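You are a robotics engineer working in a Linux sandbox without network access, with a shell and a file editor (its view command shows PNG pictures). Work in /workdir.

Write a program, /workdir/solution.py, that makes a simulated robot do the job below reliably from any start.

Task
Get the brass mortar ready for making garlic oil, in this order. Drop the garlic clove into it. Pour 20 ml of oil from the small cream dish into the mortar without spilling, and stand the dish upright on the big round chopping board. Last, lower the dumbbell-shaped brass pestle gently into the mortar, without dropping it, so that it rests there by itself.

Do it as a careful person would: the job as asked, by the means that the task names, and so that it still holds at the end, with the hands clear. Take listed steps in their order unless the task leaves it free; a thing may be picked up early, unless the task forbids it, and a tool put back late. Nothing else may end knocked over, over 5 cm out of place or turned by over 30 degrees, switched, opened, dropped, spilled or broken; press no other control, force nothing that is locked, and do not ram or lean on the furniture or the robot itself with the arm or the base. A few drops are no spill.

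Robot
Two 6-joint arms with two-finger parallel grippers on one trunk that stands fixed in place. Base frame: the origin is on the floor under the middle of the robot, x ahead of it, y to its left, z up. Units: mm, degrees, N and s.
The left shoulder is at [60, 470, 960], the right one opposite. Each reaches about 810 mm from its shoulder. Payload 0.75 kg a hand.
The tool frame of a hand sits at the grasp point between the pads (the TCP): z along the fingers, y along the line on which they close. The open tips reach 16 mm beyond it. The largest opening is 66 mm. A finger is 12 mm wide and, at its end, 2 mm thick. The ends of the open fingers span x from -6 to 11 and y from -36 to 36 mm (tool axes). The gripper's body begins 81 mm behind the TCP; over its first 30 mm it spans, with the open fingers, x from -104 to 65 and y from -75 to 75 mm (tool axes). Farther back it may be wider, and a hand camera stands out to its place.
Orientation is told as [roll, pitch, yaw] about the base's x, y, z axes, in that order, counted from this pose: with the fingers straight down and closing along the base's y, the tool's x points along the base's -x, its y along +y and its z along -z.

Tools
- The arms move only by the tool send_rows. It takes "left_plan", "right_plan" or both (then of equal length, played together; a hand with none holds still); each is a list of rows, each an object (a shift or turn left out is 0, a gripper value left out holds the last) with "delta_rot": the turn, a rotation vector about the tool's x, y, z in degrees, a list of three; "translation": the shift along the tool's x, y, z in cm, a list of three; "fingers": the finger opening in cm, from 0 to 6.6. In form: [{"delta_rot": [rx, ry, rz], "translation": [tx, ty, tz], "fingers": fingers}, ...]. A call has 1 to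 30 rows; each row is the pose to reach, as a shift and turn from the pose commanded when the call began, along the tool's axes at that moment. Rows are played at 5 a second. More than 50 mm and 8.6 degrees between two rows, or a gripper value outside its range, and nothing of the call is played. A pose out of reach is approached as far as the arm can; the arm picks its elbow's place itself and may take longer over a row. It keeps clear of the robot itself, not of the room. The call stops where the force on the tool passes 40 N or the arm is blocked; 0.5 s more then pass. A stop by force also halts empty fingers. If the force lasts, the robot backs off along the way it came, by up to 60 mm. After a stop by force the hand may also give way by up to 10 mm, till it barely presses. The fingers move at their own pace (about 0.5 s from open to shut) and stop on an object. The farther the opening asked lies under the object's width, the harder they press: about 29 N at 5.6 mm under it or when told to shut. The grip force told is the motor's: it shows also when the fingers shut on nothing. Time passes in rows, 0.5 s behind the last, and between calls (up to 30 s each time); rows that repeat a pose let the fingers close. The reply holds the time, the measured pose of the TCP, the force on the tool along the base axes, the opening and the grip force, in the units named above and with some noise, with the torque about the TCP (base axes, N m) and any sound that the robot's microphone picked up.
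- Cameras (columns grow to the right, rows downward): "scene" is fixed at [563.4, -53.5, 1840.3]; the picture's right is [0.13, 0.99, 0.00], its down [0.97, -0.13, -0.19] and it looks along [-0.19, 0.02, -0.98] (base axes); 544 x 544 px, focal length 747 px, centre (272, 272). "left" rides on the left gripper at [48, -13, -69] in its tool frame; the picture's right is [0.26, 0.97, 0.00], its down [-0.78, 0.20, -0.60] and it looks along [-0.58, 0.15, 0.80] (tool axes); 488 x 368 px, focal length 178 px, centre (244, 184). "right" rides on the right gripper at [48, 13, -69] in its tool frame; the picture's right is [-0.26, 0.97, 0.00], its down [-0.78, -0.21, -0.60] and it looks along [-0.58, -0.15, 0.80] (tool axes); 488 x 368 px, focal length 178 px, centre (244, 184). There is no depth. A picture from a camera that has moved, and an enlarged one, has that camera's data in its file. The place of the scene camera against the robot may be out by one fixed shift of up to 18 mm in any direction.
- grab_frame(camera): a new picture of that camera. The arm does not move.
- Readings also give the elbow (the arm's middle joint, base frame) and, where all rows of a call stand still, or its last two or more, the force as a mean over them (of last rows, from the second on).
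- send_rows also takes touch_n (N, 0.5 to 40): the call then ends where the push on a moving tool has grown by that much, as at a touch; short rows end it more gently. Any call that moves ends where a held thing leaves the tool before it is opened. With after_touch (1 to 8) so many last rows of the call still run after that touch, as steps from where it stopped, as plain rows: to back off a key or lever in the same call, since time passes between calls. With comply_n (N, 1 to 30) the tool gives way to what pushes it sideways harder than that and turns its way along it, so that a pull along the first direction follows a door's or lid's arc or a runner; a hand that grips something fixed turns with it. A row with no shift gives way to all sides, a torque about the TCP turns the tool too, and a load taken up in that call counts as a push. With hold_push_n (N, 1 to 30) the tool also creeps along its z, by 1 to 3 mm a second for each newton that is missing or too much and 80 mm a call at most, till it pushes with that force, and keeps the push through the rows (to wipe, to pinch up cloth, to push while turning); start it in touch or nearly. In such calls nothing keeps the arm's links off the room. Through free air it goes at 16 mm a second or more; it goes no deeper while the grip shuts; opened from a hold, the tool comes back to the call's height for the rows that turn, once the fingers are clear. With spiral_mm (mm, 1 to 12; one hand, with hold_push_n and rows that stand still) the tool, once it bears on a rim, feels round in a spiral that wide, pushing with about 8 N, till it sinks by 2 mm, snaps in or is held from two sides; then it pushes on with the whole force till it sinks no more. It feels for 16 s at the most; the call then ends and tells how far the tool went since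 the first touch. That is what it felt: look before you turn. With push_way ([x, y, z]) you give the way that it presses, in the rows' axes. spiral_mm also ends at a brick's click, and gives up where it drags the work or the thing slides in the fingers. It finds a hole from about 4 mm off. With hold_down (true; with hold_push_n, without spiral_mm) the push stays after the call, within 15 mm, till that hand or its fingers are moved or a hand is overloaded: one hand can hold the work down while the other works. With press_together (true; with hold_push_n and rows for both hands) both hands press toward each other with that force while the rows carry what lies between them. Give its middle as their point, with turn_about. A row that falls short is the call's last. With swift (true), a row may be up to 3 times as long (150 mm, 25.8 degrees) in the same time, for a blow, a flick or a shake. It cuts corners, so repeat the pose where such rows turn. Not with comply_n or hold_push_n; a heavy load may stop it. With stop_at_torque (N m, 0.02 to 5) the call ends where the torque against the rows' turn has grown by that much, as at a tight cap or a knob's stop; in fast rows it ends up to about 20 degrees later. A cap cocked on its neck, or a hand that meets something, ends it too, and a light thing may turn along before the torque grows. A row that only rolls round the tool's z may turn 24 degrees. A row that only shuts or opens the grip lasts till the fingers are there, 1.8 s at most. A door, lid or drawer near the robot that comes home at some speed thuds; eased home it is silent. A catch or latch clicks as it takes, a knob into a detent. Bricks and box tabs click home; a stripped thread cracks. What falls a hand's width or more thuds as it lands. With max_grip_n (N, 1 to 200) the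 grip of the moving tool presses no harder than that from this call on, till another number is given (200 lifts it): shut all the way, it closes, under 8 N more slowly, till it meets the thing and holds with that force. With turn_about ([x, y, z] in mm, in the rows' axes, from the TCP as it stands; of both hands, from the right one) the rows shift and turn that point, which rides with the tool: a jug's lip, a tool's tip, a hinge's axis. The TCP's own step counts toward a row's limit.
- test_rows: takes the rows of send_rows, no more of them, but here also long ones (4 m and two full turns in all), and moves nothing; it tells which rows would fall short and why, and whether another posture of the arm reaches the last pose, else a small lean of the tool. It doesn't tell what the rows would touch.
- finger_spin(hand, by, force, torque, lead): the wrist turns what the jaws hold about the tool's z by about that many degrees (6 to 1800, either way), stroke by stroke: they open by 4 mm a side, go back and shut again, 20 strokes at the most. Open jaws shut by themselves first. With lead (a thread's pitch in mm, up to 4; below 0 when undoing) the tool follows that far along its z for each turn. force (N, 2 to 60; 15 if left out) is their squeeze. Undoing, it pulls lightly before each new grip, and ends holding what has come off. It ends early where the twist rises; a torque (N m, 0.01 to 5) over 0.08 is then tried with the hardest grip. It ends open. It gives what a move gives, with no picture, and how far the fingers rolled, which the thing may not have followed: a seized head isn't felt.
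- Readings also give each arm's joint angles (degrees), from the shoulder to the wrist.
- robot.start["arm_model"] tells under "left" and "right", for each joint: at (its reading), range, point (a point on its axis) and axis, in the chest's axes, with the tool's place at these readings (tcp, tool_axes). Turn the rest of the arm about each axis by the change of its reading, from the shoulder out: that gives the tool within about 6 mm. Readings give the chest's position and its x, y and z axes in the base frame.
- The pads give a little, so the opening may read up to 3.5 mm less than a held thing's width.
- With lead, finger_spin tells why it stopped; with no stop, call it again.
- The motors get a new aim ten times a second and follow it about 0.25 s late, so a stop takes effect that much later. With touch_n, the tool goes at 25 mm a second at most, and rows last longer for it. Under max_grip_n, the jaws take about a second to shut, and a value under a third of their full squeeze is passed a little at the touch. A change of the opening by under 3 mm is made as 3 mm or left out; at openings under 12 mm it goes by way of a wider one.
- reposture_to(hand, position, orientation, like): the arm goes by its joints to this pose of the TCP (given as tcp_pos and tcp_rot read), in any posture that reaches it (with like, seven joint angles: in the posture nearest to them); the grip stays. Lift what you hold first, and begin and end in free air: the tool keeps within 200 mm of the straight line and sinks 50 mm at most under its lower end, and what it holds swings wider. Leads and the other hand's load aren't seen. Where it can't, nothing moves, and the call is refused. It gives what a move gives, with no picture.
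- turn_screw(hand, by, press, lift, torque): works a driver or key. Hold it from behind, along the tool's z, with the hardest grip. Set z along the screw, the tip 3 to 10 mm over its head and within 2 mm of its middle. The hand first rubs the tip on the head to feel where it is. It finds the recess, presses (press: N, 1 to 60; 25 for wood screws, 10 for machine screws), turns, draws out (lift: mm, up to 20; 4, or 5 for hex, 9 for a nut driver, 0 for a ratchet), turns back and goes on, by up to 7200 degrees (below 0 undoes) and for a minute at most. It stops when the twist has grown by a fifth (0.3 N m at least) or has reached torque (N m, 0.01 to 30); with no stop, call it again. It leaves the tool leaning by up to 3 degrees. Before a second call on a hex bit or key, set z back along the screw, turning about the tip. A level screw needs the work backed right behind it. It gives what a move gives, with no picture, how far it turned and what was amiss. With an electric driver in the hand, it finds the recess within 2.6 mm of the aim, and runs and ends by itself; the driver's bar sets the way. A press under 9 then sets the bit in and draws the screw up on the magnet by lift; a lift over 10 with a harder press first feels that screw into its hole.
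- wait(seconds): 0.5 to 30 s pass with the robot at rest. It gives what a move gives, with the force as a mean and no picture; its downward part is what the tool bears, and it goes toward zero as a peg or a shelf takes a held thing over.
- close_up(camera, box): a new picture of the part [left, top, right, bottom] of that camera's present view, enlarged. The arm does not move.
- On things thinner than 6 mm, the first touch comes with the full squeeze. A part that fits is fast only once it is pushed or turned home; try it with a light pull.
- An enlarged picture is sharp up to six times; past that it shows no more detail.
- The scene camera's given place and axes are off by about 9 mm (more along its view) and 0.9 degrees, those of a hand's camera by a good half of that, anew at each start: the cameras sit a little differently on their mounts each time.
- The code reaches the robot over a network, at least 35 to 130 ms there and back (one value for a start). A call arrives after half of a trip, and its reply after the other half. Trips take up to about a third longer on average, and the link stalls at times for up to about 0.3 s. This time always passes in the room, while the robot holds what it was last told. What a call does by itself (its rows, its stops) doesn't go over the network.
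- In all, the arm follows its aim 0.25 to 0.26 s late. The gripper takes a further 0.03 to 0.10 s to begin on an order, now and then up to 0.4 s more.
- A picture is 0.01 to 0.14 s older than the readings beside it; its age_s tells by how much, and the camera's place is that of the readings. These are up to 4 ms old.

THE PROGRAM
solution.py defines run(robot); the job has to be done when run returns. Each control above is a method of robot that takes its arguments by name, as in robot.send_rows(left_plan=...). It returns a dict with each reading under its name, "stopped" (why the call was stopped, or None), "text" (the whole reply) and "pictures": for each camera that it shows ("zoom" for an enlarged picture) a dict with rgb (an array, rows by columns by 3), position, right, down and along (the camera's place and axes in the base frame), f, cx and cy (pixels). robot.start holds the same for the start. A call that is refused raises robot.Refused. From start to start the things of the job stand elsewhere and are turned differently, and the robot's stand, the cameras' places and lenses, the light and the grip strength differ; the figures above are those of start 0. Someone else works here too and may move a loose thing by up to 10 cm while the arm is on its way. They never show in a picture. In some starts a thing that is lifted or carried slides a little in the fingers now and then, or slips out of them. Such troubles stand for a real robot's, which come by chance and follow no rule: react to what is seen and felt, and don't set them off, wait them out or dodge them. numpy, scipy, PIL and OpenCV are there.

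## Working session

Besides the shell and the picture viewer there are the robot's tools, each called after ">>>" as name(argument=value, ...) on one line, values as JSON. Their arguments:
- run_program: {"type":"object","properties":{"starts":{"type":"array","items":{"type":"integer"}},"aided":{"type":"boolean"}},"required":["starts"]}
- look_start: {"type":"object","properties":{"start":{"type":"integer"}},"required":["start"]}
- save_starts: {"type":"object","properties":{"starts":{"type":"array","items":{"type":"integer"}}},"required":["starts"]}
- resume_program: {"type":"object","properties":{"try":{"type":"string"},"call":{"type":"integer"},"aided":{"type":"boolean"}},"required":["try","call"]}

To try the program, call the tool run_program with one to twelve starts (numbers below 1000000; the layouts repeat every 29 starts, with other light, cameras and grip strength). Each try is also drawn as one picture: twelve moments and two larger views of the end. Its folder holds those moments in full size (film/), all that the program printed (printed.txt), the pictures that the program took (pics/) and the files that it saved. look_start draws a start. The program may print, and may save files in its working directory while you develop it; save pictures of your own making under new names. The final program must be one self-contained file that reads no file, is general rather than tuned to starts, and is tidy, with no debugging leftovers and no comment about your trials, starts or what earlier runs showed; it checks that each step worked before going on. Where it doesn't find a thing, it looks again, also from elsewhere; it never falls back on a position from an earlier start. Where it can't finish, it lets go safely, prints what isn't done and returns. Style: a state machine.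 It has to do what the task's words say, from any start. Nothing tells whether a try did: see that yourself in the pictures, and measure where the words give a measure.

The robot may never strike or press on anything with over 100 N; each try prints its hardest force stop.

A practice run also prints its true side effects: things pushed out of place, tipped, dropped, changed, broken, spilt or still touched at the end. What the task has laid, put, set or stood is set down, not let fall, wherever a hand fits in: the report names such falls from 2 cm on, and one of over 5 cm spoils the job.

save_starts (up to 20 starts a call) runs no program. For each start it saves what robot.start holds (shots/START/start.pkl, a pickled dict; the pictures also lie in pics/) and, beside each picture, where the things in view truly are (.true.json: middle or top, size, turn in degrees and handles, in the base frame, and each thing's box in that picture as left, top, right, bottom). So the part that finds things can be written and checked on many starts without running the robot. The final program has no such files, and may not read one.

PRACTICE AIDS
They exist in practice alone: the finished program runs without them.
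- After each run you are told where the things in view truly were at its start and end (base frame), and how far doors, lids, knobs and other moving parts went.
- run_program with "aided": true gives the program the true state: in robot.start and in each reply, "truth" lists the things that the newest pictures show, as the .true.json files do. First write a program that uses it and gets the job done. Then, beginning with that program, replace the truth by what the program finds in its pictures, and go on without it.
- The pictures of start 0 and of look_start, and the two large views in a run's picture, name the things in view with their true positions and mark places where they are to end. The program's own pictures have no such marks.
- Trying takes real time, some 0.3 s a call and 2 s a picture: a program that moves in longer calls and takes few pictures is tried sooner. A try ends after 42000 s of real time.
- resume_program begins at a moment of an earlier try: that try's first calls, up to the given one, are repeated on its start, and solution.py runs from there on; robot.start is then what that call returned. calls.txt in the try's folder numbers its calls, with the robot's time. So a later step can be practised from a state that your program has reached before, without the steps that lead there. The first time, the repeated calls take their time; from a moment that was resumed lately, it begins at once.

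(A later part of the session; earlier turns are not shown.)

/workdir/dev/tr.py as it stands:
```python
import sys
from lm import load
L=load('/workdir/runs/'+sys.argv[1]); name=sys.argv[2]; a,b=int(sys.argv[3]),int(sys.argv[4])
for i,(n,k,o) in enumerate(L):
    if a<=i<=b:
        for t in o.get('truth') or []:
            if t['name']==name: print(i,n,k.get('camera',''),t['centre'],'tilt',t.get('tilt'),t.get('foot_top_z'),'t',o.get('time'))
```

```bash
cd /workdir; cat src/b_arm.py
```

```text
# ------------------------------------------------------------------------- cameras and arms

FULL_OPENING, FULL_GRIP = 66.0, 200
FINGER_MIDDLE = np.array([3.0, 0.0, 0.0])
ROW_TIME = 0.2
HAND_BODY = np.vstack([grid([-40, 0, 40], steps(75, 25), [-81, -111]),
                       grid([-104, -72], steps(30, 30), [-81, -111]),
                       grid([65], steps(30, 30), [-60, -90]),
                       grid([-35, 35], [-35, 35], [-150, -200])])


class Setback(Exception):
    """A step did not come off; it may be tried again."""


class Camera:
    """The scene camera; shift takes what it sees into the frame of the hands."""

    def __init__(self, robot, name, mount=Pose()):
        self.robot, self.name = robot, name
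        self.lens = View(robot.start["pictures"][name], mount.inverse())
        self.shift = np.zeros(3)

    def picture(self, points):
        """A new picture, enlarged on the points (in the frame of the mount) if there are any."""
        if points is None:
            return self.robot.grab_frame(camera=self.name)["pictures"][self.name]
        size = self.lens.size
        pixels = np.clip(self.lens.pixels(points - self.shift), 0, size)
        low, high = pixels.min(0), pixels.max(0)
        half = np.clip(np.max((high - low) / size), 1 / 6, 1) * size / 2
        middle = np.clip((low + high) / 2, half, size - half)
        box = [int(value) for value in np.concatenate([middle - half, middle + half])]
        return self.robot.close_up(camera=self.name, box=box)["pictures"]["zoom"]

    def view(self, points=None):
        return View(self.picture(points), Pose(self.shift))


class Arm:
    """One arm with its camera and its load. Poses are those read, set level by what is seen."""

    def __init__(self, robot, side):
        self.robot, self.side = robot, side
        model = robot.start["arm_model"][side]
        shoulder, elbow, wrist = (np.array(model["point"][k]) for k in (1, 3, 5))
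        self.shoulder = shoulder + robot.start["chest position"]
        self.upper_arm, self.forearm, self.hand = np.linalg.norm(
            [elbow - shoulder, wrist - elbow, model["tcp"] - wrist], axis=1)
        self.levelling, self.shift = np.eye(3), np.zeros(3)
        self.note(robot.start)
        self.camera, self.camera_trust = Camera(robot, side, self.read), 0.0
        self.held, self.in_hand, self.taken_at = None, None, None
        self.pace = 1.0

    def note(self, reply):
        def reading(name):
            return reply[f"{self.side}_{name}"]
        axes = Rotation.from_euler("xyz", reading("tcp_rot"), degrees=True).as_matrix() @ FINGERS_DOWN
        self.read = Pose(reading("tcp_pos"), axes)
        self.opening = reading("opening")
        self.stopped = reply["stopped"]

    @property
    def pose(self):
        return Pose(self.read.p + self.shift, self.levelling @ self.read.R)

    @property
    def load(self):
        return self.pose @ self.in_hand

    def carrying(self, pose):
        """The hand's pose that puts its load at this pose."""
        return pose @ self.in_hand.inverse()

    def bearing(self, point):
        return azimuth_of(point - self.shoulder)

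    def post(self, inward, distance, height):
        """A pose with the fingers nearly down, placed from the shoulder; inward is in degrees."""
        azimuth = -math.copysign(inward, self.shoulder[1])
        return Pose(self.shoulder + heading(azimuth) * distance + UP * height, leaning(azimuth, 18))

    def swung(self, pose, rise):
        """The pose raised mainly from the shoulder, where a far-reaching arm feels least friction."""
        out = pose.p - self.shoulder
        tilt = unit(np.cross(out, UP)) * math.degrees(0.6 * rise / np.linalg.norm(out))
        return Pose(pose.p + UP * rise, turn(tilt) @ pose.R)

    def span(self, pose):
        """From the shoulder to the wrist."""
        return pose.p - self.hand * pose.axis - self.shoulder

    def elbow(self, pose):
        """The angle by which the elbow is bent."""
        square = np.sum(self.span(pose) ** 2) - self.upper_arm ** 2 - self.forearm ** 2
        return math.degrees(math.acos(np.clip(square / (2 * self.upper_arm * self.forearm), -1, 1)))

    def ease(self, pose):
        """The room, in about degrees, before the arm is stretched out or its wrist gets awkward."""
        span, elbow = self.span(pose), self.elbow(pose)
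        stretch = (self.upper_arm + self.forearm - np.linalg.norm(span) - 12) / 3
        hinge = unit(np.cross(UP, span))
        forearm = turn(hinge * elbow / 2) @ span
        wrist_hinge = unit(np.cross(forearm, pose.axis))
        bend = angle_between(forearm, pose.axis)
        return min(stretch, bend - 12, 122 - bend, 100 - angle_between(hinge, wrist_hinge),
                   (160 - angle_between(wrist_hinge, pose.R[:, 1])) / 2)

    def play(self, path, fingers=None, **options):
        """Runs through the poses, five a second; tells whether it got to the end."""
        for first in range(0, len(path), 30):
            origin = path[first - 1] if first else self.pose
            rows = [{"translation": ((pose.p - origin.p) @ self.read.R / 10).tolist(),
                     "delta_rot": turn_vector(origin.R.T @ pose.R).tolist()}
                    for pose in path[first:first + 30]]
            if fingers is not None:
                rows[0]["fingers"] = fingers / 10
            self.note(self.robot.send_rows(**{f"{self.side}_plan": rows}, **options))
            if self.stopped:
                return False
        return True

    def glide(self, goal, speed=200, turn_speed=35, **options):
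        """Moves along a straight line, starting and ending softly; the slower, the more stretched."""
        start = self.pose
        elbows = sorted(map(self.elbow, (start, goal)))
        time = max(np.linalg.norm(goal.p - start.p) / speed, start.angle_to(goal) / turn_speed,
                   (elbows[1] - elbows[0]) / np.interp(elbows[0], (45, 90), (12, 45)))
        count = max(1, math.ceil(1.5 * time / self.pace / ROW_TIME))
        shares = np.arange(1, count + 1) / count
        if not self.play([start.toward(goal, share) for share in shares ** 2 * (3 - 2 * shares)], **options):
            self.pace = max(self.pace * 0.6, 0.3)
            raise Setback(f"the {self.side} arm met too much force or was blocked")

    def go(self, goal, tolerance=None, **options):
        """Moves to the goal and, given a tolerance, takes up what the soft joints leave over."""
        if self.ease(goal) < -4:
            raise Setback(f"the {self.side} arm cannot reach there")
        self.glide(goal, **options)
        for _ in range(4 if tolerance else 0):
            if max(np.linalg.norm(goal.p - self.pose.p), self.pose.angle_to(goal)) < tolerance:
                break
            self.glide(goal, speed=50, turn_speed=12)
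        if np.linalg.norm(goal.p - self.pose.p) > 40:
            raise Setback(f"the {self.side} hand did not get where it was sent")

    def touch_down(self):
        """Lets the load sink slowly till it bears on something and sinks no more."""
        for rows in [18] + [9] * 10:
            height = self.pose.p[2]
            self.play([self.pose] * rows, hold_push_n=2.3, push_way=(-self.pose.R[2]).tolist())
            if rows < 18 and height - self.pose.p[2] < 1.0:
                return
        raise Setback(f"the {self.held.name} has not come to rest on anything")

    def fingers(self, opening, **options):
        self.play([self.pose] * 2, fingers=opening, **options)

    def grasp(self, model, pose, *forces):
        """Shuts the fingers on a thing with one force after another."""
        self.held, self.in_hand, self.taken_at = model, self.pose.inverse() @ pose, pose
        for force in forces:
            self.fingers(0, max_grip_n=force)

    def release(self, opening):
        self.fingers(opening, max_grip_n=FULL_GRIP)
        self.held = None

    def check_hold(self, least, most):
        """It is a setback unless the fingers stand as far apart as the load should keep them."""
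        if not least < self.opening < most:
            name = self.held.name
            self.release(min(self.opening + 25, FULL_OPENING))
            raise Setback(f"the {name} is not in the fingers")

    def wait(self, seconds):
        self.note(self.robot.wait(seconds=seconds))

    def view(self, points=None, with_load=False):
        """A picture by the hand's camera, enlarged on the points if any, less fingers and load."""
        picture = self.camera.picture(None if points is None else self.pose.inner(points))
        view = View(picture, self.pose @ Pose(self.camera.shift) @ self.read.inverse())
        for hull in finger_hulls(self.opening):
            view.mask(self.pose.outer(hull))
        if self.held and not with_load:
            view.mask(self.load.outer(self.held.hull))
        return view

    def level(self, seen):
        """Takes a thing that was seen askew to be upright; gives its pose after that."""
        correction = aligning(seen.axis, UP)
        self.levelling = correction @ self.levelling
        return seen.turned(correction, self.pose.p)

    def calibrate(self):
        """Finds how the camera sits on the hand from where the open fingertips show."""
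        tips = fingertips(self.opening)
        model = Model("fingers", tips, tips.points, "dark", least_fall=0.08, tolerance=0.4, step=1,
                      enough=0.5, shift_sd=(40, 40, 40), turn_sd=(0.01, 0.01, 0.01))
        view = View(self.camera.picture(model.hull * 1.25), self.read.inverse())
        sight = unit(np.array([3, 0, 16]) - view.eye)
        shifts = grid(steps(9, 1), steps(9, 1), steps(21, 1.5)) @ aligning(UP, sight).T
        start = Pose(shifts[np.argmax(likeness(view, model, Pose(), shifts))])
        fit = refine(view, model, start, (2, 1.5, 1, 1, 0.7), start)
        if fit.agreement > max(self.camera_trust, model.enough):
            self.camera.shift, self.camera_trust = -fit.pose.p, fit.agreement
```

```bash
cd /workdir; sed -n 1,300p src/c_job.py
```

```text
# -------------------------------------------------------------------------------- workplace

USUAL_WORKTOP = Pose([550, 0, 850])
MOVED_AT_MOST = 140.0
LOOKOUTS = ((50, 380, 170), (22, 340, 170), (58, 480, 150))
COMFORTABLE, FAIR = 12.0, 8.0


def around(model, pose, margin=1.3):
    """Points that frame a thing for an enlarged picture."""
    middle = model.hull.mean(0)
    return pose.outer(middle + (model.hull - middle) * margin)


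class Workplace:
    """Knows where the things are, looks for them, and takes the hands round them."""

    def __init__(self, robot):
        self.left, self.right = Arm(robot, "left"), Arm(robot, "right")
        self.scene = Camera(robot, "scene")
        self.places = {}

    def other(self, arm):
        return self.right if arm is self.left else self.left

    def ground(self, model, points):
        """The height of a thing that rests at these points, on the board or beside it."""
        board = self.places[BOARD].p
        return board[2] - model.foot + BOARD.top * (flat_distance(points, board) < BOARD.radius)

    def free_ground(self, model, points):
        """The same, but NaN where the mortar or the dish stands."""
        heights = self.ground(model, points)
        for other in {MORTAR, DISH} & set(self.places) if model in (CLOVE, PESTLE) else ():
            heights[flat_distance(points, self.places[other].p) < other.radius] = math.nan
        return heights

    def spot(self, camera, model, guess, reach):
        """Seeks a thing in a camera's whole picture and makes sure of it in an enlarged one."""
        rough = [guess]
        if reach > 15:
            ground = None if model is BOARD else partial(self.free_ground, model)
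            rough = [pose for merit, pose in matches(camera.view(), model, guess, reach, ground)[:3]
                     if merit > model.enough / 3]
        fits = (find(camera.view(around(model, pose)), model, [pose], 12) for pose in rough)
        return next(filter(None, fits), None)

    def remember(self, camera, model, pose):
        if camera is self.scene and model is not BOARD:
            pose = Pose([*pose.p[:2], self.ground(model, pose.p)], pose.upright().R)
        elif camera is not self.scene and model is not CLOVE:
            pose = camera.level(pose)
        self.places[model] = pose.upright()
        return self.places[model]

    def search(self, model, arm, cameras=None):
        """Seeks a thing all over the worktop, from one lookout of a free arm after another."""
        guess = self.places.get(BOARD, USUAL_WORKTOP)
        scout = self.other(arm) if arm.held else arm
        for lookout in (None, *LOOKOUTS):
            if lookout:
                self.travel(scout, scout.post(*lookout))
            for camera in cameras or (self.scene, scout):
                pose = self.spot(camera, model, guess, 500)
                if pose:
                    self.remember(camera, model, pose)
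                    if scout is not arm:
                        self.park(scout)
                    return self.places[model]
        raise Setback(f"the {model.name} is nowhere to be seen")

    def place(self, model, arm):
        return self.places.get(model) or self.search(model, arm)

    def recheck(self, model, arm):
        """A thing's place as the scene camera shows it now, else as it was last seen."""
        before = self.place(model, arm)
        pose = (self.spot(self.scene, model, before, 15)
                or self.spot(self.scene, model, before, MOVED_AT_MOST))
        return self.remember(self.scene, model, pose) if pose else before

    def sight(self, arm, model, reach=12):
        """Fits a thing anew by a hand's camera; it is a setback if it is not about where it was."""
        before = self.places[model]
        pose = self.spot(arm, model, before, reach) or self.spot(arm, model, before, MOVED_AT_MOST)
        if not pose:
            del self.places[model]
            raise Setback(f"the {model.name} is not to be seen where it was")
        if flat_distance(self.remember(arm, model, pose).p, before.p) > reach + 8:
            raise Setback(f"the {model.name} has been moved")
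        return self.places[model]

    def clearance(self, arm, pose, spared):
        """The gap between a hand at this pose, with its load, and the things not spared."""
        points = pose.outer(np.vstack([HAND_BODY, grid([3], [-33, 0, 33], [16, -30])]))
        if arm.held:
            points = np.vstack([points, (pose @ arm.in_hand).outer(arm.held.hull)])
        return min((np.maximum(flat_distance(points, place.p) - model.radius,
                               points[:, 2] - place.p[2] - model.top).min()
                    for model, place in self.places.items() if model not in spared), default=math.inf)

    def comfort(self, arm, *poses, spared=()):
        """How far the worst of the poses is from both the arm's limits and the things."""
        return min(min(COMFORTABLE, arm.ease(pose), self.clearance(arm, pose, spared) / 2) for pose in poses)

    def travel(self, arm, goal, tolerance=None, **options):
        """Goes to the goal by the simplest comfortable one of some ways round the things."""
        start = arm.pose
        back = -heading(arm.bearing((start.p + goal.p) / 2))
        top = max(start.p[2], goal.p[2])
        ways = [[goal]]
        for away, up, shares in itertools.product((0, 50, 100), (0, 45, 90), ((0.5,), (0, 0.6), (0.4, 1), (0, 1))):
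            stops = [start.toward(goal, share).shifted(back * away) for share in shares]
            ways.append([Pose([*stop.p[:2], top + up], stop.R) for stop in stops] + [goal])

        def cost(way):
            total = 0.0
            for a, b in zip([start] + way, way):
                length = np.linalg.norm(b.p - a.p) + 20
                for share in (np.arange(7) + 0.5) / 7:
                    total += length * (1 + (COMFORTABLE - self.comfort(arm, a.toward(b, share))) ** 2 / 15)
            return total

        for pose in min(ways, key=cost)[:-1]:
            arm.go(pose, **options)
        arm.go(goal, tolerance, **options)

    def park(self, arm):
        self.travel(arm, arm.post(27, 270, 170))

    def back_off(self, arm):
        """Draws an empty hand up and away from whatever it is near."""
        if arm.pose.p[2] < self.places.get(BOARD, USUAL_WORKTOP).p[2] + 170:
            arm.go(arm.pose.shifted(UP * 45 - arm.pose.axis * 25), speed=50)
            arm.go(arm.pose.shifted(UP * 30 - arm.pose.axis * 50), speed=80)

    def put_back(self, arm):
        """Sets a hand's load down where it was taken."""
        spot = arm.taken_at
        self.travel(arm, arm.carrying(spot.shifted(UP * 25)), 8, speed=50, turn_speed=12)
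        arm.touch_down()
        arm.release(min(arm.opening + 35, FULL_OPENING))

    def reach_for(self, arm, model, grips, standoff, stages):
        """Brings the open fingers round a thing by the first comfortable grip, looking on the way."""
        def start_of(grip):
            goal = grip(self.places[model])
            return goal @ Pose([0, 0, -stages[0][0]]), goal.shifted(UP * standoff[1] - goal.axis * standoff[0])

        grip = max(grips, key=lambda grip: self.comfort(arm, grip(self.places[model]), *start_of(grip),
                                                        spared=(model, BOARD)))
        self.travel(arm, start_of(grip)[1], fingers=FULL_OPENING)
        arm.calibrate()
        self.sight(arm, model, 30)
        for back, opening in stages:
            arm.go(grip(self.places[model]) @ Pose([0, 0, -back]), 2.5 + back / 12, speed=70, fingers=opening)
            self.sight(arm, model)
        if np.linalg.norm(grip(self.places[model]).p - arm.pose.p) > 3.5:
            arm.go(grip(self.places[model]), 2.5, speed=40)
            self.sight(arm, model)
        return self.places.pop(model)


# -------------------------------------------------------------------------------------- job

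RETRIES = 4
DOSE, DOSE_SLACK = 20.0, 1.2
GAUGE_SCALE = 0.95
DISH_LEAN = 29.5
CLOVE_HELD, DISH_HELD, PESTLE_HELD = (9, 36), (0.8, 12), (12, 40)


def clove_grip(azimuth, lean, clove):
    """Fingers on both flanks of the clove, their tips just off the surface it lies on."""
    axes = leaning(azimuth + wrapped(azimuth_of(clove.R[:, 0]) - azimuth, 180), lean)
    return Pose(clove.p - axes @ (FINGER_MIDDLE + [0, 0, 11]), axes)


def dish_grip(azimuth, dish):
    """A pinch on the near wall, slanted a little so that the camera looks into the dish."""
    axes = leaning(azimuth, DISH_LEAN, 90) @ turn([0, 12, 0])
    return Pose(dish.p - heading(azimuth) * 45 - axes @ (FINGER_MIDDLE + [0, 0, 1.5]), axes)


def pestle_grip(azimuth, lean, pestle):
    """Fingers round the shaft, above its centre of weight and under the knob."""
    axes = leaning(azimuth, lean)
    return Pose(pestle.p + UP * 112 - axes @ (FINGER_MIDDLE + [0, 0, 3]), axes)


def tilt_that_leaves(volume):
    tilts = np.arange(60.0, 0, -1)
    left = [Oil.brimming(turn([tilt, 0, 0]) @ UP).volume for tilt in tilts]
    return float(np.interp(volume, left, tilts))


def nearest_first(reach, step):
    return sorted(steps(reach, step), key=abs)


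@dataclass
class PouringWay:
    """Where the hand points, to which side of that the oil runs, and how far short of the middle."""
    azimuth: float
    side: float
    short: float


class State(Enum):
    SURVEY = "find the things"
    PICK_CLOVE = "pick up the clove"
    DROP_CLOVE = "drop the clove into the mortar"
    CHECK_CLOVE = "see the clove in the mortar"
    PICK_DISH = "pick up the dish"
    POUR = "pour the oil into the mortar"
    SET_DISH = "stand the dish on the board"
    CHECK_DISH = "see the dish on the board"
    PICK_PESTLE = "pick up the pestle"
    SET_PESTLE = "lower the pestle into the mortar"
    CHECK_PESTLE = "see the pestle rest in the mortar"
    DONE = ""


WHILE_HOLDING = {CLOVE: State.DROP_CLOVE, DISH: State.POUR, PESTLE: State.SET_PESTLE}
WITH_EMPTY_HANDS = {State.DROP_CLOVE: State.CHECK_CLOVE, State.CHECK_CLOVE: State.PICK_CLOVE,
                    State.POUR: State.PICK_DISH, State.SET_DISH: State.CHECK_DISH,
                    State.CHECK_DISH: State.PICK_DISH, State.SET_PESTLE: State.CHECK_PESTLE,
                    State.CHECK_PESTLE: State.PICK_PESTLE}


class Job(Workplace):
    """Each state has a method of its name, which gives the next state or raises a Setback."""

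    def __init__(self, robot):
        super().__init__(robot)
        self.troubles = (Setback, robot.Refused)
        self.clove_inside = None
        self.oil_poured, self.oil_left, self.tilt_bias, self.oil_ups = 0.0, None, 0.0, []

    def work(self):
        state, setbacks = State.SURVEY, Counter()
        while state is not State.DONE:
            say('==',state.name.lower())
            try:
                state = getattr(self, state.name.lower())()
            except self.troubles as trouble:
                print(f"Could not {state.value}: {trouble}.")
                say('!!',trouble)
                setbacks[state] += 1
                if setbacks[state] > RETRIES:
                    return self.give_up(state)
                state = self.recover(state)
        print(f"Done: the mortar holds the clove, {self.oil_poured:.1f} ml of oil and the pestle.")

    def recover(self, state):
        """The state to go on from after a setback."""
        held = self.left.held or self.right.held
        if held:
            return WHILE_HOLDING[held]
        for arm in (self.left, self.right):
            with suppress(*self.troubles):
                self.back_off(arm)
        return WITH_EMPTY_HANDS.get(state, state)

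    def give_up(self, state):
        for arm in (self.left, self.right):
            for _ in range(2):
                with suppress(*self.troubles):
                    if arm.held:
                        self.put_back(arm)
                    self.back_off(arm)
        states = list(State)
        print("Not done:", "; ".join(left.value for left in states[states.index(state):-1]) + ".")

    def survey(self):
        for model in (BOARD, MORTAR, DISH, PESTLE):
            self.place(model, self.right)
        arm, board = self.left, self.places[BOARD]
        azimuth = arm.bearing(board.p)
        self.travel(arm, Pose(board.p - heading(azimuth) * 130 + UP * 180, leaning(azimuth, 12)),
                    fingers=FULL_OPENING)
        arm.calibrate()
        shift = self.sight(arm, BOARD, 60).p - board.p
        self.scene.shift += shift
        for model in (MORTAR, DISH, PESTLE):
            self.places[model] = self.places[model].shifted(shift)
        return State.PICK_CLOVE

    # -- the clove

    def pick_clove(self):
        arm = self.left
        clove = self.places.get(CLOVE) or self.search(CLOVE, arm, (arm, self.scene))
        along = azimuth_of(clove.R[:, 0])
        ends = sorted((along, along + 180), key=lambda end: abs(wrapped(end - arm.bearing(clove.p))))
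        grips = [partial(clove_grip, end, lean) for end in ends for lean in (25, 15, 5, -5, -15, -25)]
        arm.grasp(CLOVE, self.reach_for(arm, CLOVE, grips, (75, 0), [(30, 50), (0, 50)]), 7)
        arm.check_hold(*CLOVE_HELD)
```

```bash
cd /workdir; sed -n 300,600p src/c_job.py; cat dev/trace.py; cat dev/n.sh
```

```text
        arm.check_hold(*CLOVE_HELD)
        arm.go(arm.pose.shifted(UP * 60), 12, speed=80)
        arm.check_hold(*CLOVE_HELD)
        return State.DROP_CLOVE

    def drop_clove(self):
        arm = self.left
        azimuth = arm.bearing(self.place(MORTAR, arm).p)

        def over(lean, beyond, height):
            point = self.places[MORTAR].p + heading(azimuth) * beyond + UP * (MORTAR.top + height)
            return Pose(point - leaning(azimuth, lean) @ arm.in_hand.p, leaning(azimuth, lean))

        stages = (-55, 65), (-10, 35), (15, 6)
        lean = max(range(33, 58, 3), key=lambda lean: self.comfort(
            arm, *[over(lean, *stage) for stage in stages], spared=(MORTAR,)))
        self.travel(arm, over(lean, *stages[0]), 12)
        arm.check_hold(*CLOVE_HELD)
        self.sight(arm, MORTAR, 30)
        arm.go(over(lean, *stages[1]), 6, speed=80)
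        self.sight(arm, MORTAR)
        arm.go(over(lean, *stages[2]), 4, speed=60)
        arm.release(34)
        arm.go(arm.pose.shifted(UP * 60 - heading(azimuth) * 30), speed=100)
        return State.CHECK_CLOVE

    def look_inside(self, camera):
        """Notes where the clove lies in the mortar; tells whether it was seen there."""
        view = camera.view(around(MORTAR, self.places[MORTAR], 1.2))
        mortar = find(view, MORTAR, [self.places[MORTAR]], 15)
        clove = mortar and find(view, CLOVE_ON_BRASS, [mortar @ Pose(UP * (MORTAR_FLOOR - CLOVE.foot))], 33)
        if clove:
            self.clove_inside = clove.shifted(-mortar.p)
        return bool(clove)

    def check_clove(self):
        arm = self.left
        mortar = self.place(MORTAR, arm)
        azimuth = arm.bearing(mortar.p)
        above = mortar.p - heading(azimuth) * 25 + UP * 140
        views = [Pose(above, leaning(azimuth, lean, -90)) @ Pose([-15, 0, 0]) for lean in (35, 42, 49)]
        self.travel(arm, max(views, key=partial(self.comfort, arm)), fingers=FULL_OPENING)
        seen = self.look_inside(arm)
        self.park(arm)
        self.recheck(MORTAR, arm)
        if seen or self.look_inside(self.scene):
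            return State.PICK_DISH
        raise Setback("the clove is not in the mortar")

    # -- the oil

    def pick_dish(self):
        arm = self.right
        bearing = arm.bearing(self.recheck(DISH, arm).p)
        grips = [partial(dish_grip, bearing + turned) for turned in np.arange(-25, 50, 5)]
        dish = self.reach_for(arm, DISH, grips, (80, 40), [(45, FULL_OPENING), (20, 26), (0, 26)])
        arm.grasp(DISH, dish, FULL_GRIP)
        self.oil_left = None
        self.feel_dish()
        arm.go(arm.carrying(arm.load.upright().shifted(UP * 45)), 12, speed=40, turn_speed=10)
        self.feel_dish()
        return State.POUR

    def feel_dish(self):
        """Looks how the dish lies in the fingers; gives the picture if it shows that clearly."""
        arm = self.right
        arm.check_hold(*DISH_HELD)
        view = arm.view(around(DISH, arm.load, 1.15), with_load=True)
        dish = find(view, HELD_DISH, [arm.load.turned(turn(arm.pose.axis * twist), arm.pose.p)
                                      for twist in (0, -11, 11)], 6)
        if dish:
            arm.in_hand = arm.pose.inverse() @ dish
        return dish and view

    def measure_oil(self):
        """The volume in the held dish once three looks agree on it; sets the hand level by it too."""
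        arm, volumes = self.right, []
        for _ in range(8):
            arm.wait(1.2)
            view = self.feel_dish()
            oil = view and gauge(view, arm.load)
            if oil:
                self.oil_ups.append(arm.read.R @ arm.in_hand.R @ oil.up)
                arm.levelling = aligning(np.mean(self.oil_ups, 0), UP)
                volumes.append(oil.volume)
                if len(volumes) >= 3 and np.ptp(volumes[-3:]) < 1.6:
                    return np.mean(volumes[-3:])
        raise Setback("the level of the oil is not clear")

    def level_dish(self, azimuth):
        """The held dish's axes when it is upright and lies toward this azimuth from the fingers."""
        dish = (Pose(R=leaning(0, DISH_LEAN, 90)) @ self.right.in_hand).upright()
        return turn(UP * (azimuth - azimuth_of(dish.p))) @ dish.R

    def pouring_pose(self, way, tilt):
        """The hand's pose with the dish tilted and its lip over the mortar."""
        arm, mortar = self.right, self.places[MORTAR]
        toward = heading(way.azimuth + way.side)
        dish = Pose(-toward * LIP_RADIUS, self.level_dish(way.azimuth))
        dish = dish.turned(turn(np.cross(UP, toward) * tilt), np.zeros(3))
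        lift = MORTAR.top + 14 - dish.outer(DISH.hull)[:, 2].min()
        lip = mortar.p + toward * 4 - heading(arm.bearing(mortar.p)) * way.short + UP * lift
        return arm.carrying(dish.shifted(lip))

    def gauging_pose(self, way):
        """The hand's pose with the dish level and a little clear of where it pours."""
        return self.pouring_pose(replace(way, short=2 * way.short), 0).shifted(UP * 35)

    def tip(self, way, tilt):
        """Tilts the dish till no more runs out and rights it again; gives the tilt reached."""
        arm = self.right
        arm.glide(self.pouring_pose(way, tilt - 12).shifted(UP * 10), speed=40, turn_speed=12)
        self.feel_dish()
        arm.glide(self.pouring_pose(way, tilt - 2), speed=30, turn_speed=6)
        for _ in range(5):
            if angle_between(arm.load.axis, UP) > tilt - 0.25:
                break
            arm.glide(self.pouring_pose(way, tilt), speed=20, turn_speed=3)
        arm.wait(2)
        reached = angle_between(arm.load.axis, UP)
        arm.glide(self.pouring_pose(way, tilt - 12).shifted(UP * 10), speed=40, turn_speed=12)
        return reached

    def pour(self):
        if self.oil_poured > DOSE - DOSE_SLACK:
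            return State.SET_DISH
        arm = self.right
        bearing = arm.bearing(self.place(MORTAR, arm).p)
        ways = [PouringWay(bearing + turned, side, short)
                for short in (0, 7, 14, 21) for side in (90, 75, 105) for turned in nearest_first(40, 5)]
        way = max(ways, key=lambda way: min(FAIR, self.comfort(
            arm, self.gauging_pose(way), self.pouring_pose(way, 10), self.pouring_pose(way, 33), spared=(MORTAR,))))
        say('way',way.azimuth-bearing,way.side,way.short,[round(arm.ease(p),1) for p in (self.gauging_pose(way), self.pouring_pose(way, 10), self.pouring_pose(way, 33))])
        self.travel(arm, self.gauging_pose(way), speed=70, turn_speed=15)
        self.feel_dish()
        self.sight(arm, MORTAR, 30)
        reached, self.oil_ups = None, []
        for _ in range(10):
            arm.go(self.gauging_pose(way), 12, speed=40, turn_speed=12)
            self.sight(arm, MORTAR)
            before, self.oil_left = self.oil_left, self.measure_oil()
            run_out = 0 if before is None else before - self.oil_left
            self.oil_poured += run_out * GAUGE_SCALE
            say('POURED',self.oil_poured,'left',self.oil_left,'tilt',reached,'bias',self.tilt_bias)
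            if self.oil_poured > DOSE - DOSE_SLACK:
                return State.SET_DISH
            if reached:
                self.tilt_bias = reached - tilt_that_leaves(self.oil_left) if run_out > 1 else self.tilt_bias + 0.6
            portion = 0.7 * (DOSE - self.oil_poured) / GAUGE_SCALE
            reached = self.tip(way, tilt_that_leaves(self.oil_left - portion) + self.tilt_bias)
        raise Setback("too little oil has run out")

    def set_dish(self):
        arm = self.right
        board, mortar = self.places[BOARD], self.place(MORTAR, arm)

        def over(spot, turned, height):
            return arm.carrying(Pose(spot + UP * height, self.level_dish(arm.bearing(spot) + turned)))

        spots = np.vstack([ring(radius, 0, 72)[0] for radius in (40, 70, 95, 110, 120, 130, 140)]) + board.p
        spots[:, 2] = mortar.p[2] - self.ground(MORTAR, mortar.p) + self.ground(DISH, board.p)
        spots = spots[flat_distance(spots, mortar.p) > MORTAR.radius + DISH.radius + 10]
        way = max(itertools.product(spots, nearest_first(20, 10)),
                  key=lambda way: min(FAIR, self.comfort(arm, over(*way, 20), spared=(BOARD,))))
        say('set',way[0]-mortar.p,way[1],self.comfort(arm, over(*way, 20), spared=(BOARD,)))
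        self.travel(arm, over(*way, 45), speed=70, turn_speed=15)
        self.feel_dish()
        arm.go(over(*way, 18), 5, speed=40, turn_speed=15)
        self.feel_dish()
        arm.touch_down()
        self.feel_dish()
        say('dish rests',arm.load.p-way[0],angle_between(arm.load.axis,UP))
        if abs(arm.load.p[2] - way[0][2]) > 15:
            raise Setback("the dish has not come to rest at the height of the board")
        self.places[DISH] = arm.load.upright()
        arm.release(38)
        arm.go(arm.swung(arm.pose, 60).shifted(-arm.pose.axis * 15), speed=50)
        return State.CHECK_DISH

    def check_dish(self):
        arm = self.right
        guess = self.places.get(DISH)
        dish = guess and self.spot(arm, DISH_ON_PALE, guess, 12)
        self.park(arm)
        dish = dish or self.spot(self.scene, DISH_ON_PALE, self.places[BOARD], BOARD.radius)
        if not dish or flat_distance(dish.p, self.places[BOARD].p) > BOARD.radius - 20:
            self.places.pop(DISH, None)
            raise Setback("the dish is not standing on the board")
        self.places[DISH] = dish
        return State.PICK_PESTLE

    # -- the pestle

    def watch_mortar(self):
        """Has the left hand look at the mortar from the side; gives how far it is from where it was."""
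        arm = self.left
        before = self.place(MORTAR, self.right)
        azimuth = arm.bearing(before.p)
        post = Pose(before.p - heading(azimuth) * 170 + UP * 140, leaning(azimuth, 48))
        if np.linalg.norm(post.p - arm.pose.p) > 60:
            self.travel(arm, post, fingers=FULL_OPENING)
        return self.sight(arm, MORTAR, 40).p - before.p

    def pick_pestle(self):
        arm = self.right
        mortar = self.recheck(MORTAR, arm)
        self.look_inside(self.scene)
        azimuth = arm.bearing(mortar.p)
        leans = sorted(range(47, 69, 3), key=lambda lean: -arm.ease(
            pestle_grip(azimuth, lean, mortar.shifted(UP * (MORTAR_FLOOR + 30)))))
        self.travel(arm, pestle_grip(azimuth, leans[0], mortar.shifted(UP * 45 - heading(azimuth) * 140)),
                    fingers=FULL_OPENING)
        mortar = self.sight(arm, MORTAR, 30)
        self.left.shift -= self.watch_mortar()
        self.places[MORTAR] = mortar
        bearing = arm.bearing(self.recheck(PESTLE, arm).p)
        grips = [partial(pestle_grip, bearing + turned, lean)
                 for lean in leans[:2] for turned in nearest_first(20, 10)]
        pestle = self.reach_for(arm, PESTLE, grips, (110, 0), [(50, FULL_OPENING), (0, FULL_OPENING)])
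        arm.grasp(PESTLE, pestle, 7, FULL_GRIP)
        arm.check_hold(*PESTLE_HELD)
        return State.SET_PESTLE

    def watch_pestle(self):
        """Looks from the side how the pestle hangs; between flat pads it cannot have gone sideways."""
        arm = self.right
        arm.check_hold(*PESTLE_HELD)
        self.watch_mortar()
        across = arm.pose.R[:, 1]
        guesses = [arm.load.turned(turn(across * twist), arm.pose.p).shifted(UP * slid)
                   for twist in (0, -12, 12) for slid in (0, -10, 10, -20)]
        seen = find(self.left.view(around(PESTLE, arm.load, 1.6)), HELD_PESTLE, guesses, 12)
        if seen and abs((seen.p - arm.load.p) @ across) < 25:
            twist = turn_vector(aligning(arm.load.axis, seen.axis)) @ across
            foot = seen.p - across * ((seen.p - arm.load.p) @ across)
            arm.in_hand = arm.pose.inverse() @ Pose(foot, turn(across * twist) @ arm.load.R)

    def pestle_spot(self):
        """The place on the mortar's floor nearest to its middle that keeps clear of the clove."""
        clove = self.clove_inside.outer(grid([-7, 0, 7], [0], [0]))
        offset = max(rings((0, 0), (4, 0), (8, 0), (12, 0)), key=lambda at: min(flat_distance(clove, at).min(), 37))
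        return self.places[MORTAR].p + offset + UP * MORTAR_FLOOR

    def set_pestle(self):
        arm = self.right
        self.watch_mortar()
        foot, reach = arm.load.p, partial(flat_distance, arm.shoulder)
        inward = np.clip(reach(foot) - reach(self.pestle_spot()), -25, 25)
        clear = MORTAR.top - MORTAR_FLOOR + 32

        def over(point, height):
            axes = turn(UP * (arm.bearing(point) - arm.bearing(arm.load.p))) @ arm.load.upright().R
            return arm.carrying(arm.swung(Pose([*point[:2], self.pestle_spot()[2]], axes), height))

        arm.go(over(foot, clear + max(0, 15 + 2.5 * inward)), 12, speed=70)
        arm.check_hold(*PESTLE_HELD)
        arm.go(over(self.pestle_spot(), clear + max(0, -2.5 * inward)), speed=70, turn_speed=20)
        self.watch_pestle()
        arm.go(over(self.pestle_spot(), clear - 20), 9, speed=50)
        self.watch_pestle()
        arm.go(over(self.pestle_spot(), 22), 6, speed=50)
        arm.touch_down()
        arm.check_hold(*PESTLE_HELD)
        say('pestle foot',arm.load.p-self.pestle_spot(),'spot',self.pestle_spot()-self.places[MORTAR].p,'clove',self.clove_inside.p,'tilt',angle_between(arm.load.axis,UP))
        if arm.load.p[2] - self.pestle_spot()[2] > 30:
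            raise Setback("the pestle has not gone down into the mortar")
        arm.release(FULL_OPENING)
        arm.go(arm.swung(arm.pose, 30).shifted(-heading(azimuth_of(arm.pose.axis)) * 130), speed=60)
        return State.CHECK_PESTLE

    def handle_seen(self, arm):
        """Whether a hand's camera shows the pestle's handle rising out of the mortar, upright or leaning."""
        mortar = self.spot(arm, MORTAR, self.places[MORTAR], 40) or self.places[MORTAR]
        view = arm.view(mortar.outer(rings((125, 40), (50, 200))))
        view.mask(mortar.outer(MORTAR.hull))
        feet = [Pose(UP * MORTAR_FLOOR)]
        feet += [Pose(heading(azimuth) * out + UP * height, turn(heading(azimuth + 90) * lean))
                 for lean, out, height in ((36, 0, 24), (52, -30, 27)) for azimuth in range(0, 360, 20)]
        return any(find(view, HANDLE, [mortar @ foot @ Pose(UP * HANDLE_START)], 21) for foot in feet)

    def check_pestle(self):
        self.watch_mortar()
        seen = self.handle_seen(self.left) or self.handle_seen(self.right)
        for arm in (self.right, self.left):
            self.park(arm)
        if not seen:
            raise Setback("the pestle is not in the mortar")
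        return State.DONE


def run(robot):
    Job(robot).work()


# ---- development harness (not part of the final program)
import pickle as _pickle, time as _time, traceback as _tb
LOG=[]; NOTES=[]; VERBOSE=True
def say(*a):
    NOTES.append(' '.join(str(np.round(x,2).tolist()) if isinstance(x,(np.ndarray,float,np.floating)) else str(x) for x in a))
class _Rec:
    def __init__(s,r): s._r=r; s.start=r.start; s.Refused=r.Refused; LOG.append(('start',{},r.start)); s.t=0; s.truth={t['name']:t for t in r.start.get('truth',[])}
    def __getattr__(s,n):
        def f(**k):
            o=getattr(s._r,n)(**k); LOG.append((n,k,o)); s.t=o.get('time',s.t)
            s.truth.update({t['name']:t for t in o.get('truth') or []})
            if n=='send_rows':
                h='left' if 'left_plan' in k else 'right'; last=k[h+'_plan'][-1]
                say(f'   #{len(LOG)-1} {h[0]} n{len(k[h+"_plan"])} d',np.round(np.array(last.get('translation',[0,0,0]))*10,1),'->',o[h+'_tcp_pos'],o[h+'_tcp_rot'],'F',o[h+'_contact_force'],'op',o[h+'_opening'],o[h+'_gripper_force'],'q',[round(q) for i,q in enumerate(o[h+'_joint angles']) if i!=2],o['stopped'] or '','t',o['time'])
            if n=='send_rows' and 'right_plan' in k and 15<o['right_opening']<25 and 'pestle' in s.truth: NOTES[-1]+=' TRUE %s %s'%(s.truth['pestle']['centre'],s.truth['pestle']['tilt']) # TRUTHLINE
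            return o
        return f
MATCHES=[]
_matches=matches
def matches(view,model,guess,reach,*a):
    t=_time.process_time(); r=_matches(view,model,guess,reach,*a); m,p=r[0] if r else (0.,None)
    key=f' ? #{len(LOG)-1} {model.name}'
    if NOTES[-1].startswith(key) and MATCHES[-1]['name']==model.name and m<=MATCHES[-1]['merit']: return r
    if NOTES[-1].startswith(key): NOTES.pop(); MATCHES.pop()
    say(f' ? #{len(LOG)-1}',model.name,'reach',reach,'merit',[round(float(x[0]),2) for x in r],*(() if p is None else (p.p.round(1),'moved',(p.p-guess.p).round(1),'tilt',angle_between(p.axis,UP))),'cpu',_time.process_time()-t)
    MATCHES.append(dict(i=len(LOG)-1,name=model.name,eye=view.eye,axes=view.axes,guess=(guess.p,guess.R),reach=reach,merit=m,pose=None if p is None else (p.p,p.R),pts=None if p is None else view.pixels(view.outline(model.shape,p)[0])))
    return r
_gauge=gauge
def gauge(view,dish,*a,**k):
    o=_gauge(view,dish,*a,**k)
    say(f' ~ #{len(LOG)-1} oil',*(('unclear',) if o is None else (o.volume,'dish tilt',angle_between(dish.axis,UP),'oil tilt',angle_between(o.up,UP),'off',angle_between(dish.R@o.up,UP))))
    MATCHES.append(dict(i=len(LOG)-1,name='oil',eye=view.eye,axes=view.axes,pose=(dish.p,dish.R),volume=o and o.volume,pts=None if o is None else view.pixels(dish.outer(o.shore(dish.inner(view.eye))[0]))))
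    return o
_cal=Arm.calibrate
def _calibrate(s): _cal(s); say(' cal',s.side,s.camera.shift,float(s.camera_trust))
Arm.calibrate=_calibrate
_run=run
def run(robot):
    r=_Rec(robot); globals()['ROBOT']=r
    try: _run(r)
    except Exception: print(_tb.format_exc()); NOTES.append(_tb.format_exc())
    finally:
        _pickle.dump(LOG,open('log.pkl','wb')); _pickle.dump(MATCHES,open('matches.pkl','wb')); open('notes.txt','w').write('\n'.join(NOTES)+'\n')
#!/bin/bash
# compact notes of a run: n.sh RUNDIR [from-state]
sed -n "/== ${2:-survey}/,\$p" /workdir/runs/$1/notes.txt | sed -E 's/\.0([],])/\1/g; s/, /,/g; s/ cpu [0-9.]+//; s/^ +/ /' | cut -c1-${3:-190}
```

```bash
cd /workdir; ls runs | tail -20; cat runs/017_start6013/notes.txt | cut -c1-220 | head -90
```

```text
013_start1
014_start1
015_start0
015_start1
015_start2
015_start3
016_start1
016_start2
016_start4
016_start5
016_start6
016_start7
017_start1008
017_start2009
017_start3010
017_start4011
017_start5012
017_start6
017_start6013
017_start7014
== survey
 ? #1 board reach 500 merit [0.9, 0.11, 0.06, 0.04, 0.02, 0.02] [571.0, 65.4, 842.7] moved [21.0, 65.4, -7.3] tilt 0.56 cpu 0.23
 ? #2 board reach 12 merit [0.87] [571.1, 65.5, 842.7] moved [0.1, 0.1, 0.0] tilt 0.49 cpu 0.02
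 ? #3 mortar reach 500 merit [0.99, 0.0, 0.0] [531.8, -21.2, 859.2] moved [-39.3, -86.7, 16.5] tilt 1.83 cpu 0.51
 ? #4 mortar reach 12 merit [0.99] [529.9, -22.1, 863.6] moved [-1.8, -0.9, 4.4] tilt 0.78 cpu 0.03
 ? #5 dish reach 500 merit [0.98, 0.15, 0.09, 0.06] [485.4, -187.1, 874.7] moved [-85.7, -252.5, 32.0] tilt 1.31 cpu 1.03
 ? #6 dish reach 12 merit [0.95] [486.3, -188.5, 870.3] moved [0.9, -1.4, -4.4] tilt 0.63 cpu 0.04
 ? #7 pestle reach 500 merit [0.74, 0.13, 0.06, 0.01] [638.0, -170.0, 843.2] moved [66.9, -235.5, 0.5] tilt 0.3 cpu 0.86
 ? #8 pestle reach 12 merit [0.66] [635.4, -167.9, 852.4] moved [-2.6, 2.1, 9.2] tilt 0.48 cpu 0.05
   #9 l n10 d [-206.2, 24.4, 124.4] -> [465.0, 147.9, 1023.8] [-0.3, -11.6, -38.1] F [-16.7, 12.3, -6.0] op 66.0 0.0 q [38, 24, 64, 0, 80, 0]  t 6.8
 cal left [-0.96, 0.28, -5.16] 0.68
 ? #11 board reach 60 merit [0.31] [595.0, 98.8, 855.5] moved [23.9, 33.4, 12.8] tilt 2.38 cpu 0.03
 ? #12 board reach 12 merit [0.33] [595.3, 98.8, 861.4] moved [0.3, -0.0, 6.0] tilt 4.95 cpu 0.03
== pick_clove
 ? #13 clove reach 500 merit [0.75, 0.73, 0.62] [495.4, 69.9, 875.5] moved [-85.5, -30.9, 25.2] tilt 0.25 cpu 4.53
 ? #14 clove reach 12 merit [0.09, 0.03] [484.0, 85.4, 875.5] moved [-11.4, 15.5, -0.0] tilt 0.25 cpu 0.07
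 ? #15 clove reach 12 merit [0.18, 0.15, 0.07] [648.5, 61.9, 874.8] moved [-3.1, -11.5, 0.0] tilt 0.45 cpu 0.06
 ? #16 clove reach 12 merit [0.15] [488.6, 71.1, 874.4] moved [3.6, 13.8, -0.0] tilt 0.07 cpu 0.06
 ? #17 clove reach 500 merit [0.58, 0.49, 0.4, 0.32] [389.5, -260.7, 858.7] moved [-191.4, -361.5, 8.4] tilt 0.22 cpu 3.94
 ? #18 clove reach 12 merit [0.24] [387.0, -272.1, 858.8] moved [-2.5, -11.3, 0.1] tilt 0.31 cpu 0.06
 ? #19 clove reach 12 merit [0.25, 0.12] [668.6, -158.7, 859.0] moved [2.3, -3.1, 0.0] tilt 0.37 cpu 0.06
 ? #20 clove reach 12 merit [0.3] [489.6, -259.4, 858.9] moved [2.8, -0.8, 0.0] tilt 0.03 cpu 0.07
   #21 l n17 d [121.3, -75.5, -133.0] -> [310.6, 175.3, 1122.6] [3.7, -21.4, -51.3] F [11.1, -10.6, 5.7] op 66.0 0.1 q [52, -8, 90, -4, 77, 1]  t 21.7
 ? #22 clove reach 500 merit [0.68, 0.65] [468.0, 91.3, 874.4] moved [-112.9, -9.5, 24.1] tilt 0.19 cpu 3.96
 ? #23 clove reach 12 merit [0.44] [480.0, 85.3, 874.9] moved [12.1, -6.0, 0.5] tilt 0.13 cpu 0.06
 ? #24 clove reach 12 merit [0.31, 0.14] [563.0, 126.1, 874.8] moved [-4.1, -5.0, 0.0] tilt 0.03 cpu 0.06
 ? #25 clove reach 500 merit [0.47, 0.47, 0.41, 0.39] [668.4, -157.9, 858.9] moved [87.5, -258.7, 8.6] tilt 0.19 cpu 3.95
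 ? #26 clove reach 12 merit [0.25, 0.11] [670.0, -159.3, 859.0] moved [1.6, -1.3, 0.1] tilt 0.24 cpu 0.06
 ? #27 clove reach 12 merit [0.25] [387.0, -271.9, 858.9] moved [-0.9, 2.5, 0.1] tilt 0.31 cpu 0.07
 ? #28 clove reach 12 merit [0.34] [419.9, -218.9, 858.9] moved [6.0, -5.4, 0.1] tilt 0.13 cpu 0.07
   #29 l n7 d [81.2, 157.3, -29.8] -> [373.9, 344.7, 1129.8] [0.7, -22.7, -22.8] F [10.8, -5.2, 7.9] op 66.0 0.0 q [22, -18, 98, 0, 77, -1]  t 33.3
 ? #30 clove reach 500 merit [0.85, 0.61, 0.48] [491.2, 99.5, 874.6] moved [-89.7, -1.2, 24.3] tilt 0.04 cpu 3.91
 ? #31 clove reach 12 merit [0.54] [491.6, 101.8, 874.6] moved [0.5, 2.2, -0.0] tilt 0.18 cpu 0.07
 ? #32 clove reach 12 merit [0.43, 0.18] [316.0, 82.6, 858.9] moved [1.1, 1.8, 0.1] tilt 0.1 cpu 0.06
 ? #33 clove reach 12 merit [0.17, 0.14, 0.03] [306.8, 19.5, 859.0] moved [-0.8, -1.6, 0.0] tilt 0.14 cpu 0.07
 ? #34 clove reach 500 merit [0.43, 0.4, 0.39, 0.39, 0.34, 0.33] [523.5, -396.8, 858.8] moved [-57.4, -497.6, 8.5] tilt 0.15 cpu 3.96
 ? #35 clove reach 12 merit [0.2] [522.6, -398.8, 858.9] moved [-0.8, -2.0, 0.1] tilt 0.35 cpu 0.07
 ? #36 clove reach 12 merit [0.02] [484.8, 329.9, 858.8] moved [7.4, 2.5, 0.0] tilt 0.04 cpu 0.06
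 ? #37 clove reach 12 merit [0.31] [641.2, -126.7, 858.7] moved [-0.7, 1.6, -0.0] tilt 0.04 cpu 0.07
   #38 l n12 d [-42.5, -283.3, 35.7] -> [316.0, 66.8, 1115.0] [4.9, -21.8, -58.8] F [-8.0, 15.9, -11.3] op 66.0 0.1 q [60, 10, 70, -5, 79, 2]  t 46.0
 ? #39 clove reach 500 merit [0.89, 0.38] [437.0, -370.7, 858.9] moved [-143.9, -471.5, 8.6] tilt 0.06 cpu 3.89
 ? #40 clove reach 12 merit [0.8, 0.32] [432.8, -355.1, 858.8] moved [-4.2, 15.6, -0.1] tilt 0.23 cpu 0.06
!! the left arm cannot reach there
== pick_clove
!! the left arm cannot reach there
== pick_clove
!! the left arm cannot reach there
== pick_clove
!! the left arm cannot reach there
== pick_clove
!! the left arm cannot reach there
```

```bash
cd /workdir; cat dev/ov.py; python3 dev/ov.py 017_start6013 4 0.8 12 13 14 16 23 30 31 39 40; python3 dev/tr.py 017_start6013 "garlic clove" 0 1 2>&1 | head; ls runs/017_start6013
```

```text
# usage: ov.py RUN cols scale idx...   pictures of a run with the fitted outlines
import sys,pickle,glob,cv2,numpy as np
from lm import load,pic,sheet
def rundir(d): return glob.glob(f'/workdir/runs/{d}')[0] if '_' in d else glob.glob(f'/workdir/runs/{int(d):03d}_*')[0]
def drawn(L,M,i):
    im=np.array(pic(L,i)['rgb'] if i else L[0][2]['pictures']['scene']['rgb'])
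    for m in M:
        if m['i']==i and m['pts'] is not None:
            for u,w in m['pts']:
                if abs(u)<9999 and abs(w)<9999: cv2.circle(im,(int(u),int(w)),1,(255,0,0),-1)
    return im
if __name__=='__main__':
    d=rundir(sys.argv[1]); L=load(d); M=pickle.load(open(d+'/matches.pkl','rb'))
    idx=[int(a) for a in sys.argv[4:]] or [i for i,l in enumerate(L) if l[2].get('pictures')]
    sheet([drawn(L,M,i) for i in idx],idx,int(sys.argv[2]),float(sys.argv[3]))
0 start  [483.0, 115.0, 874.0] tilt 17 [863.0, 885.0] t 0.0
1 grab_frame scene [483.0, 115.0, 874.0] tilt 17 [863.0, 885.0] t None
calls.txt
film
film.png
log.pkl
matches.pkl
notes.txt
pics
printed.txt
solution.py
```

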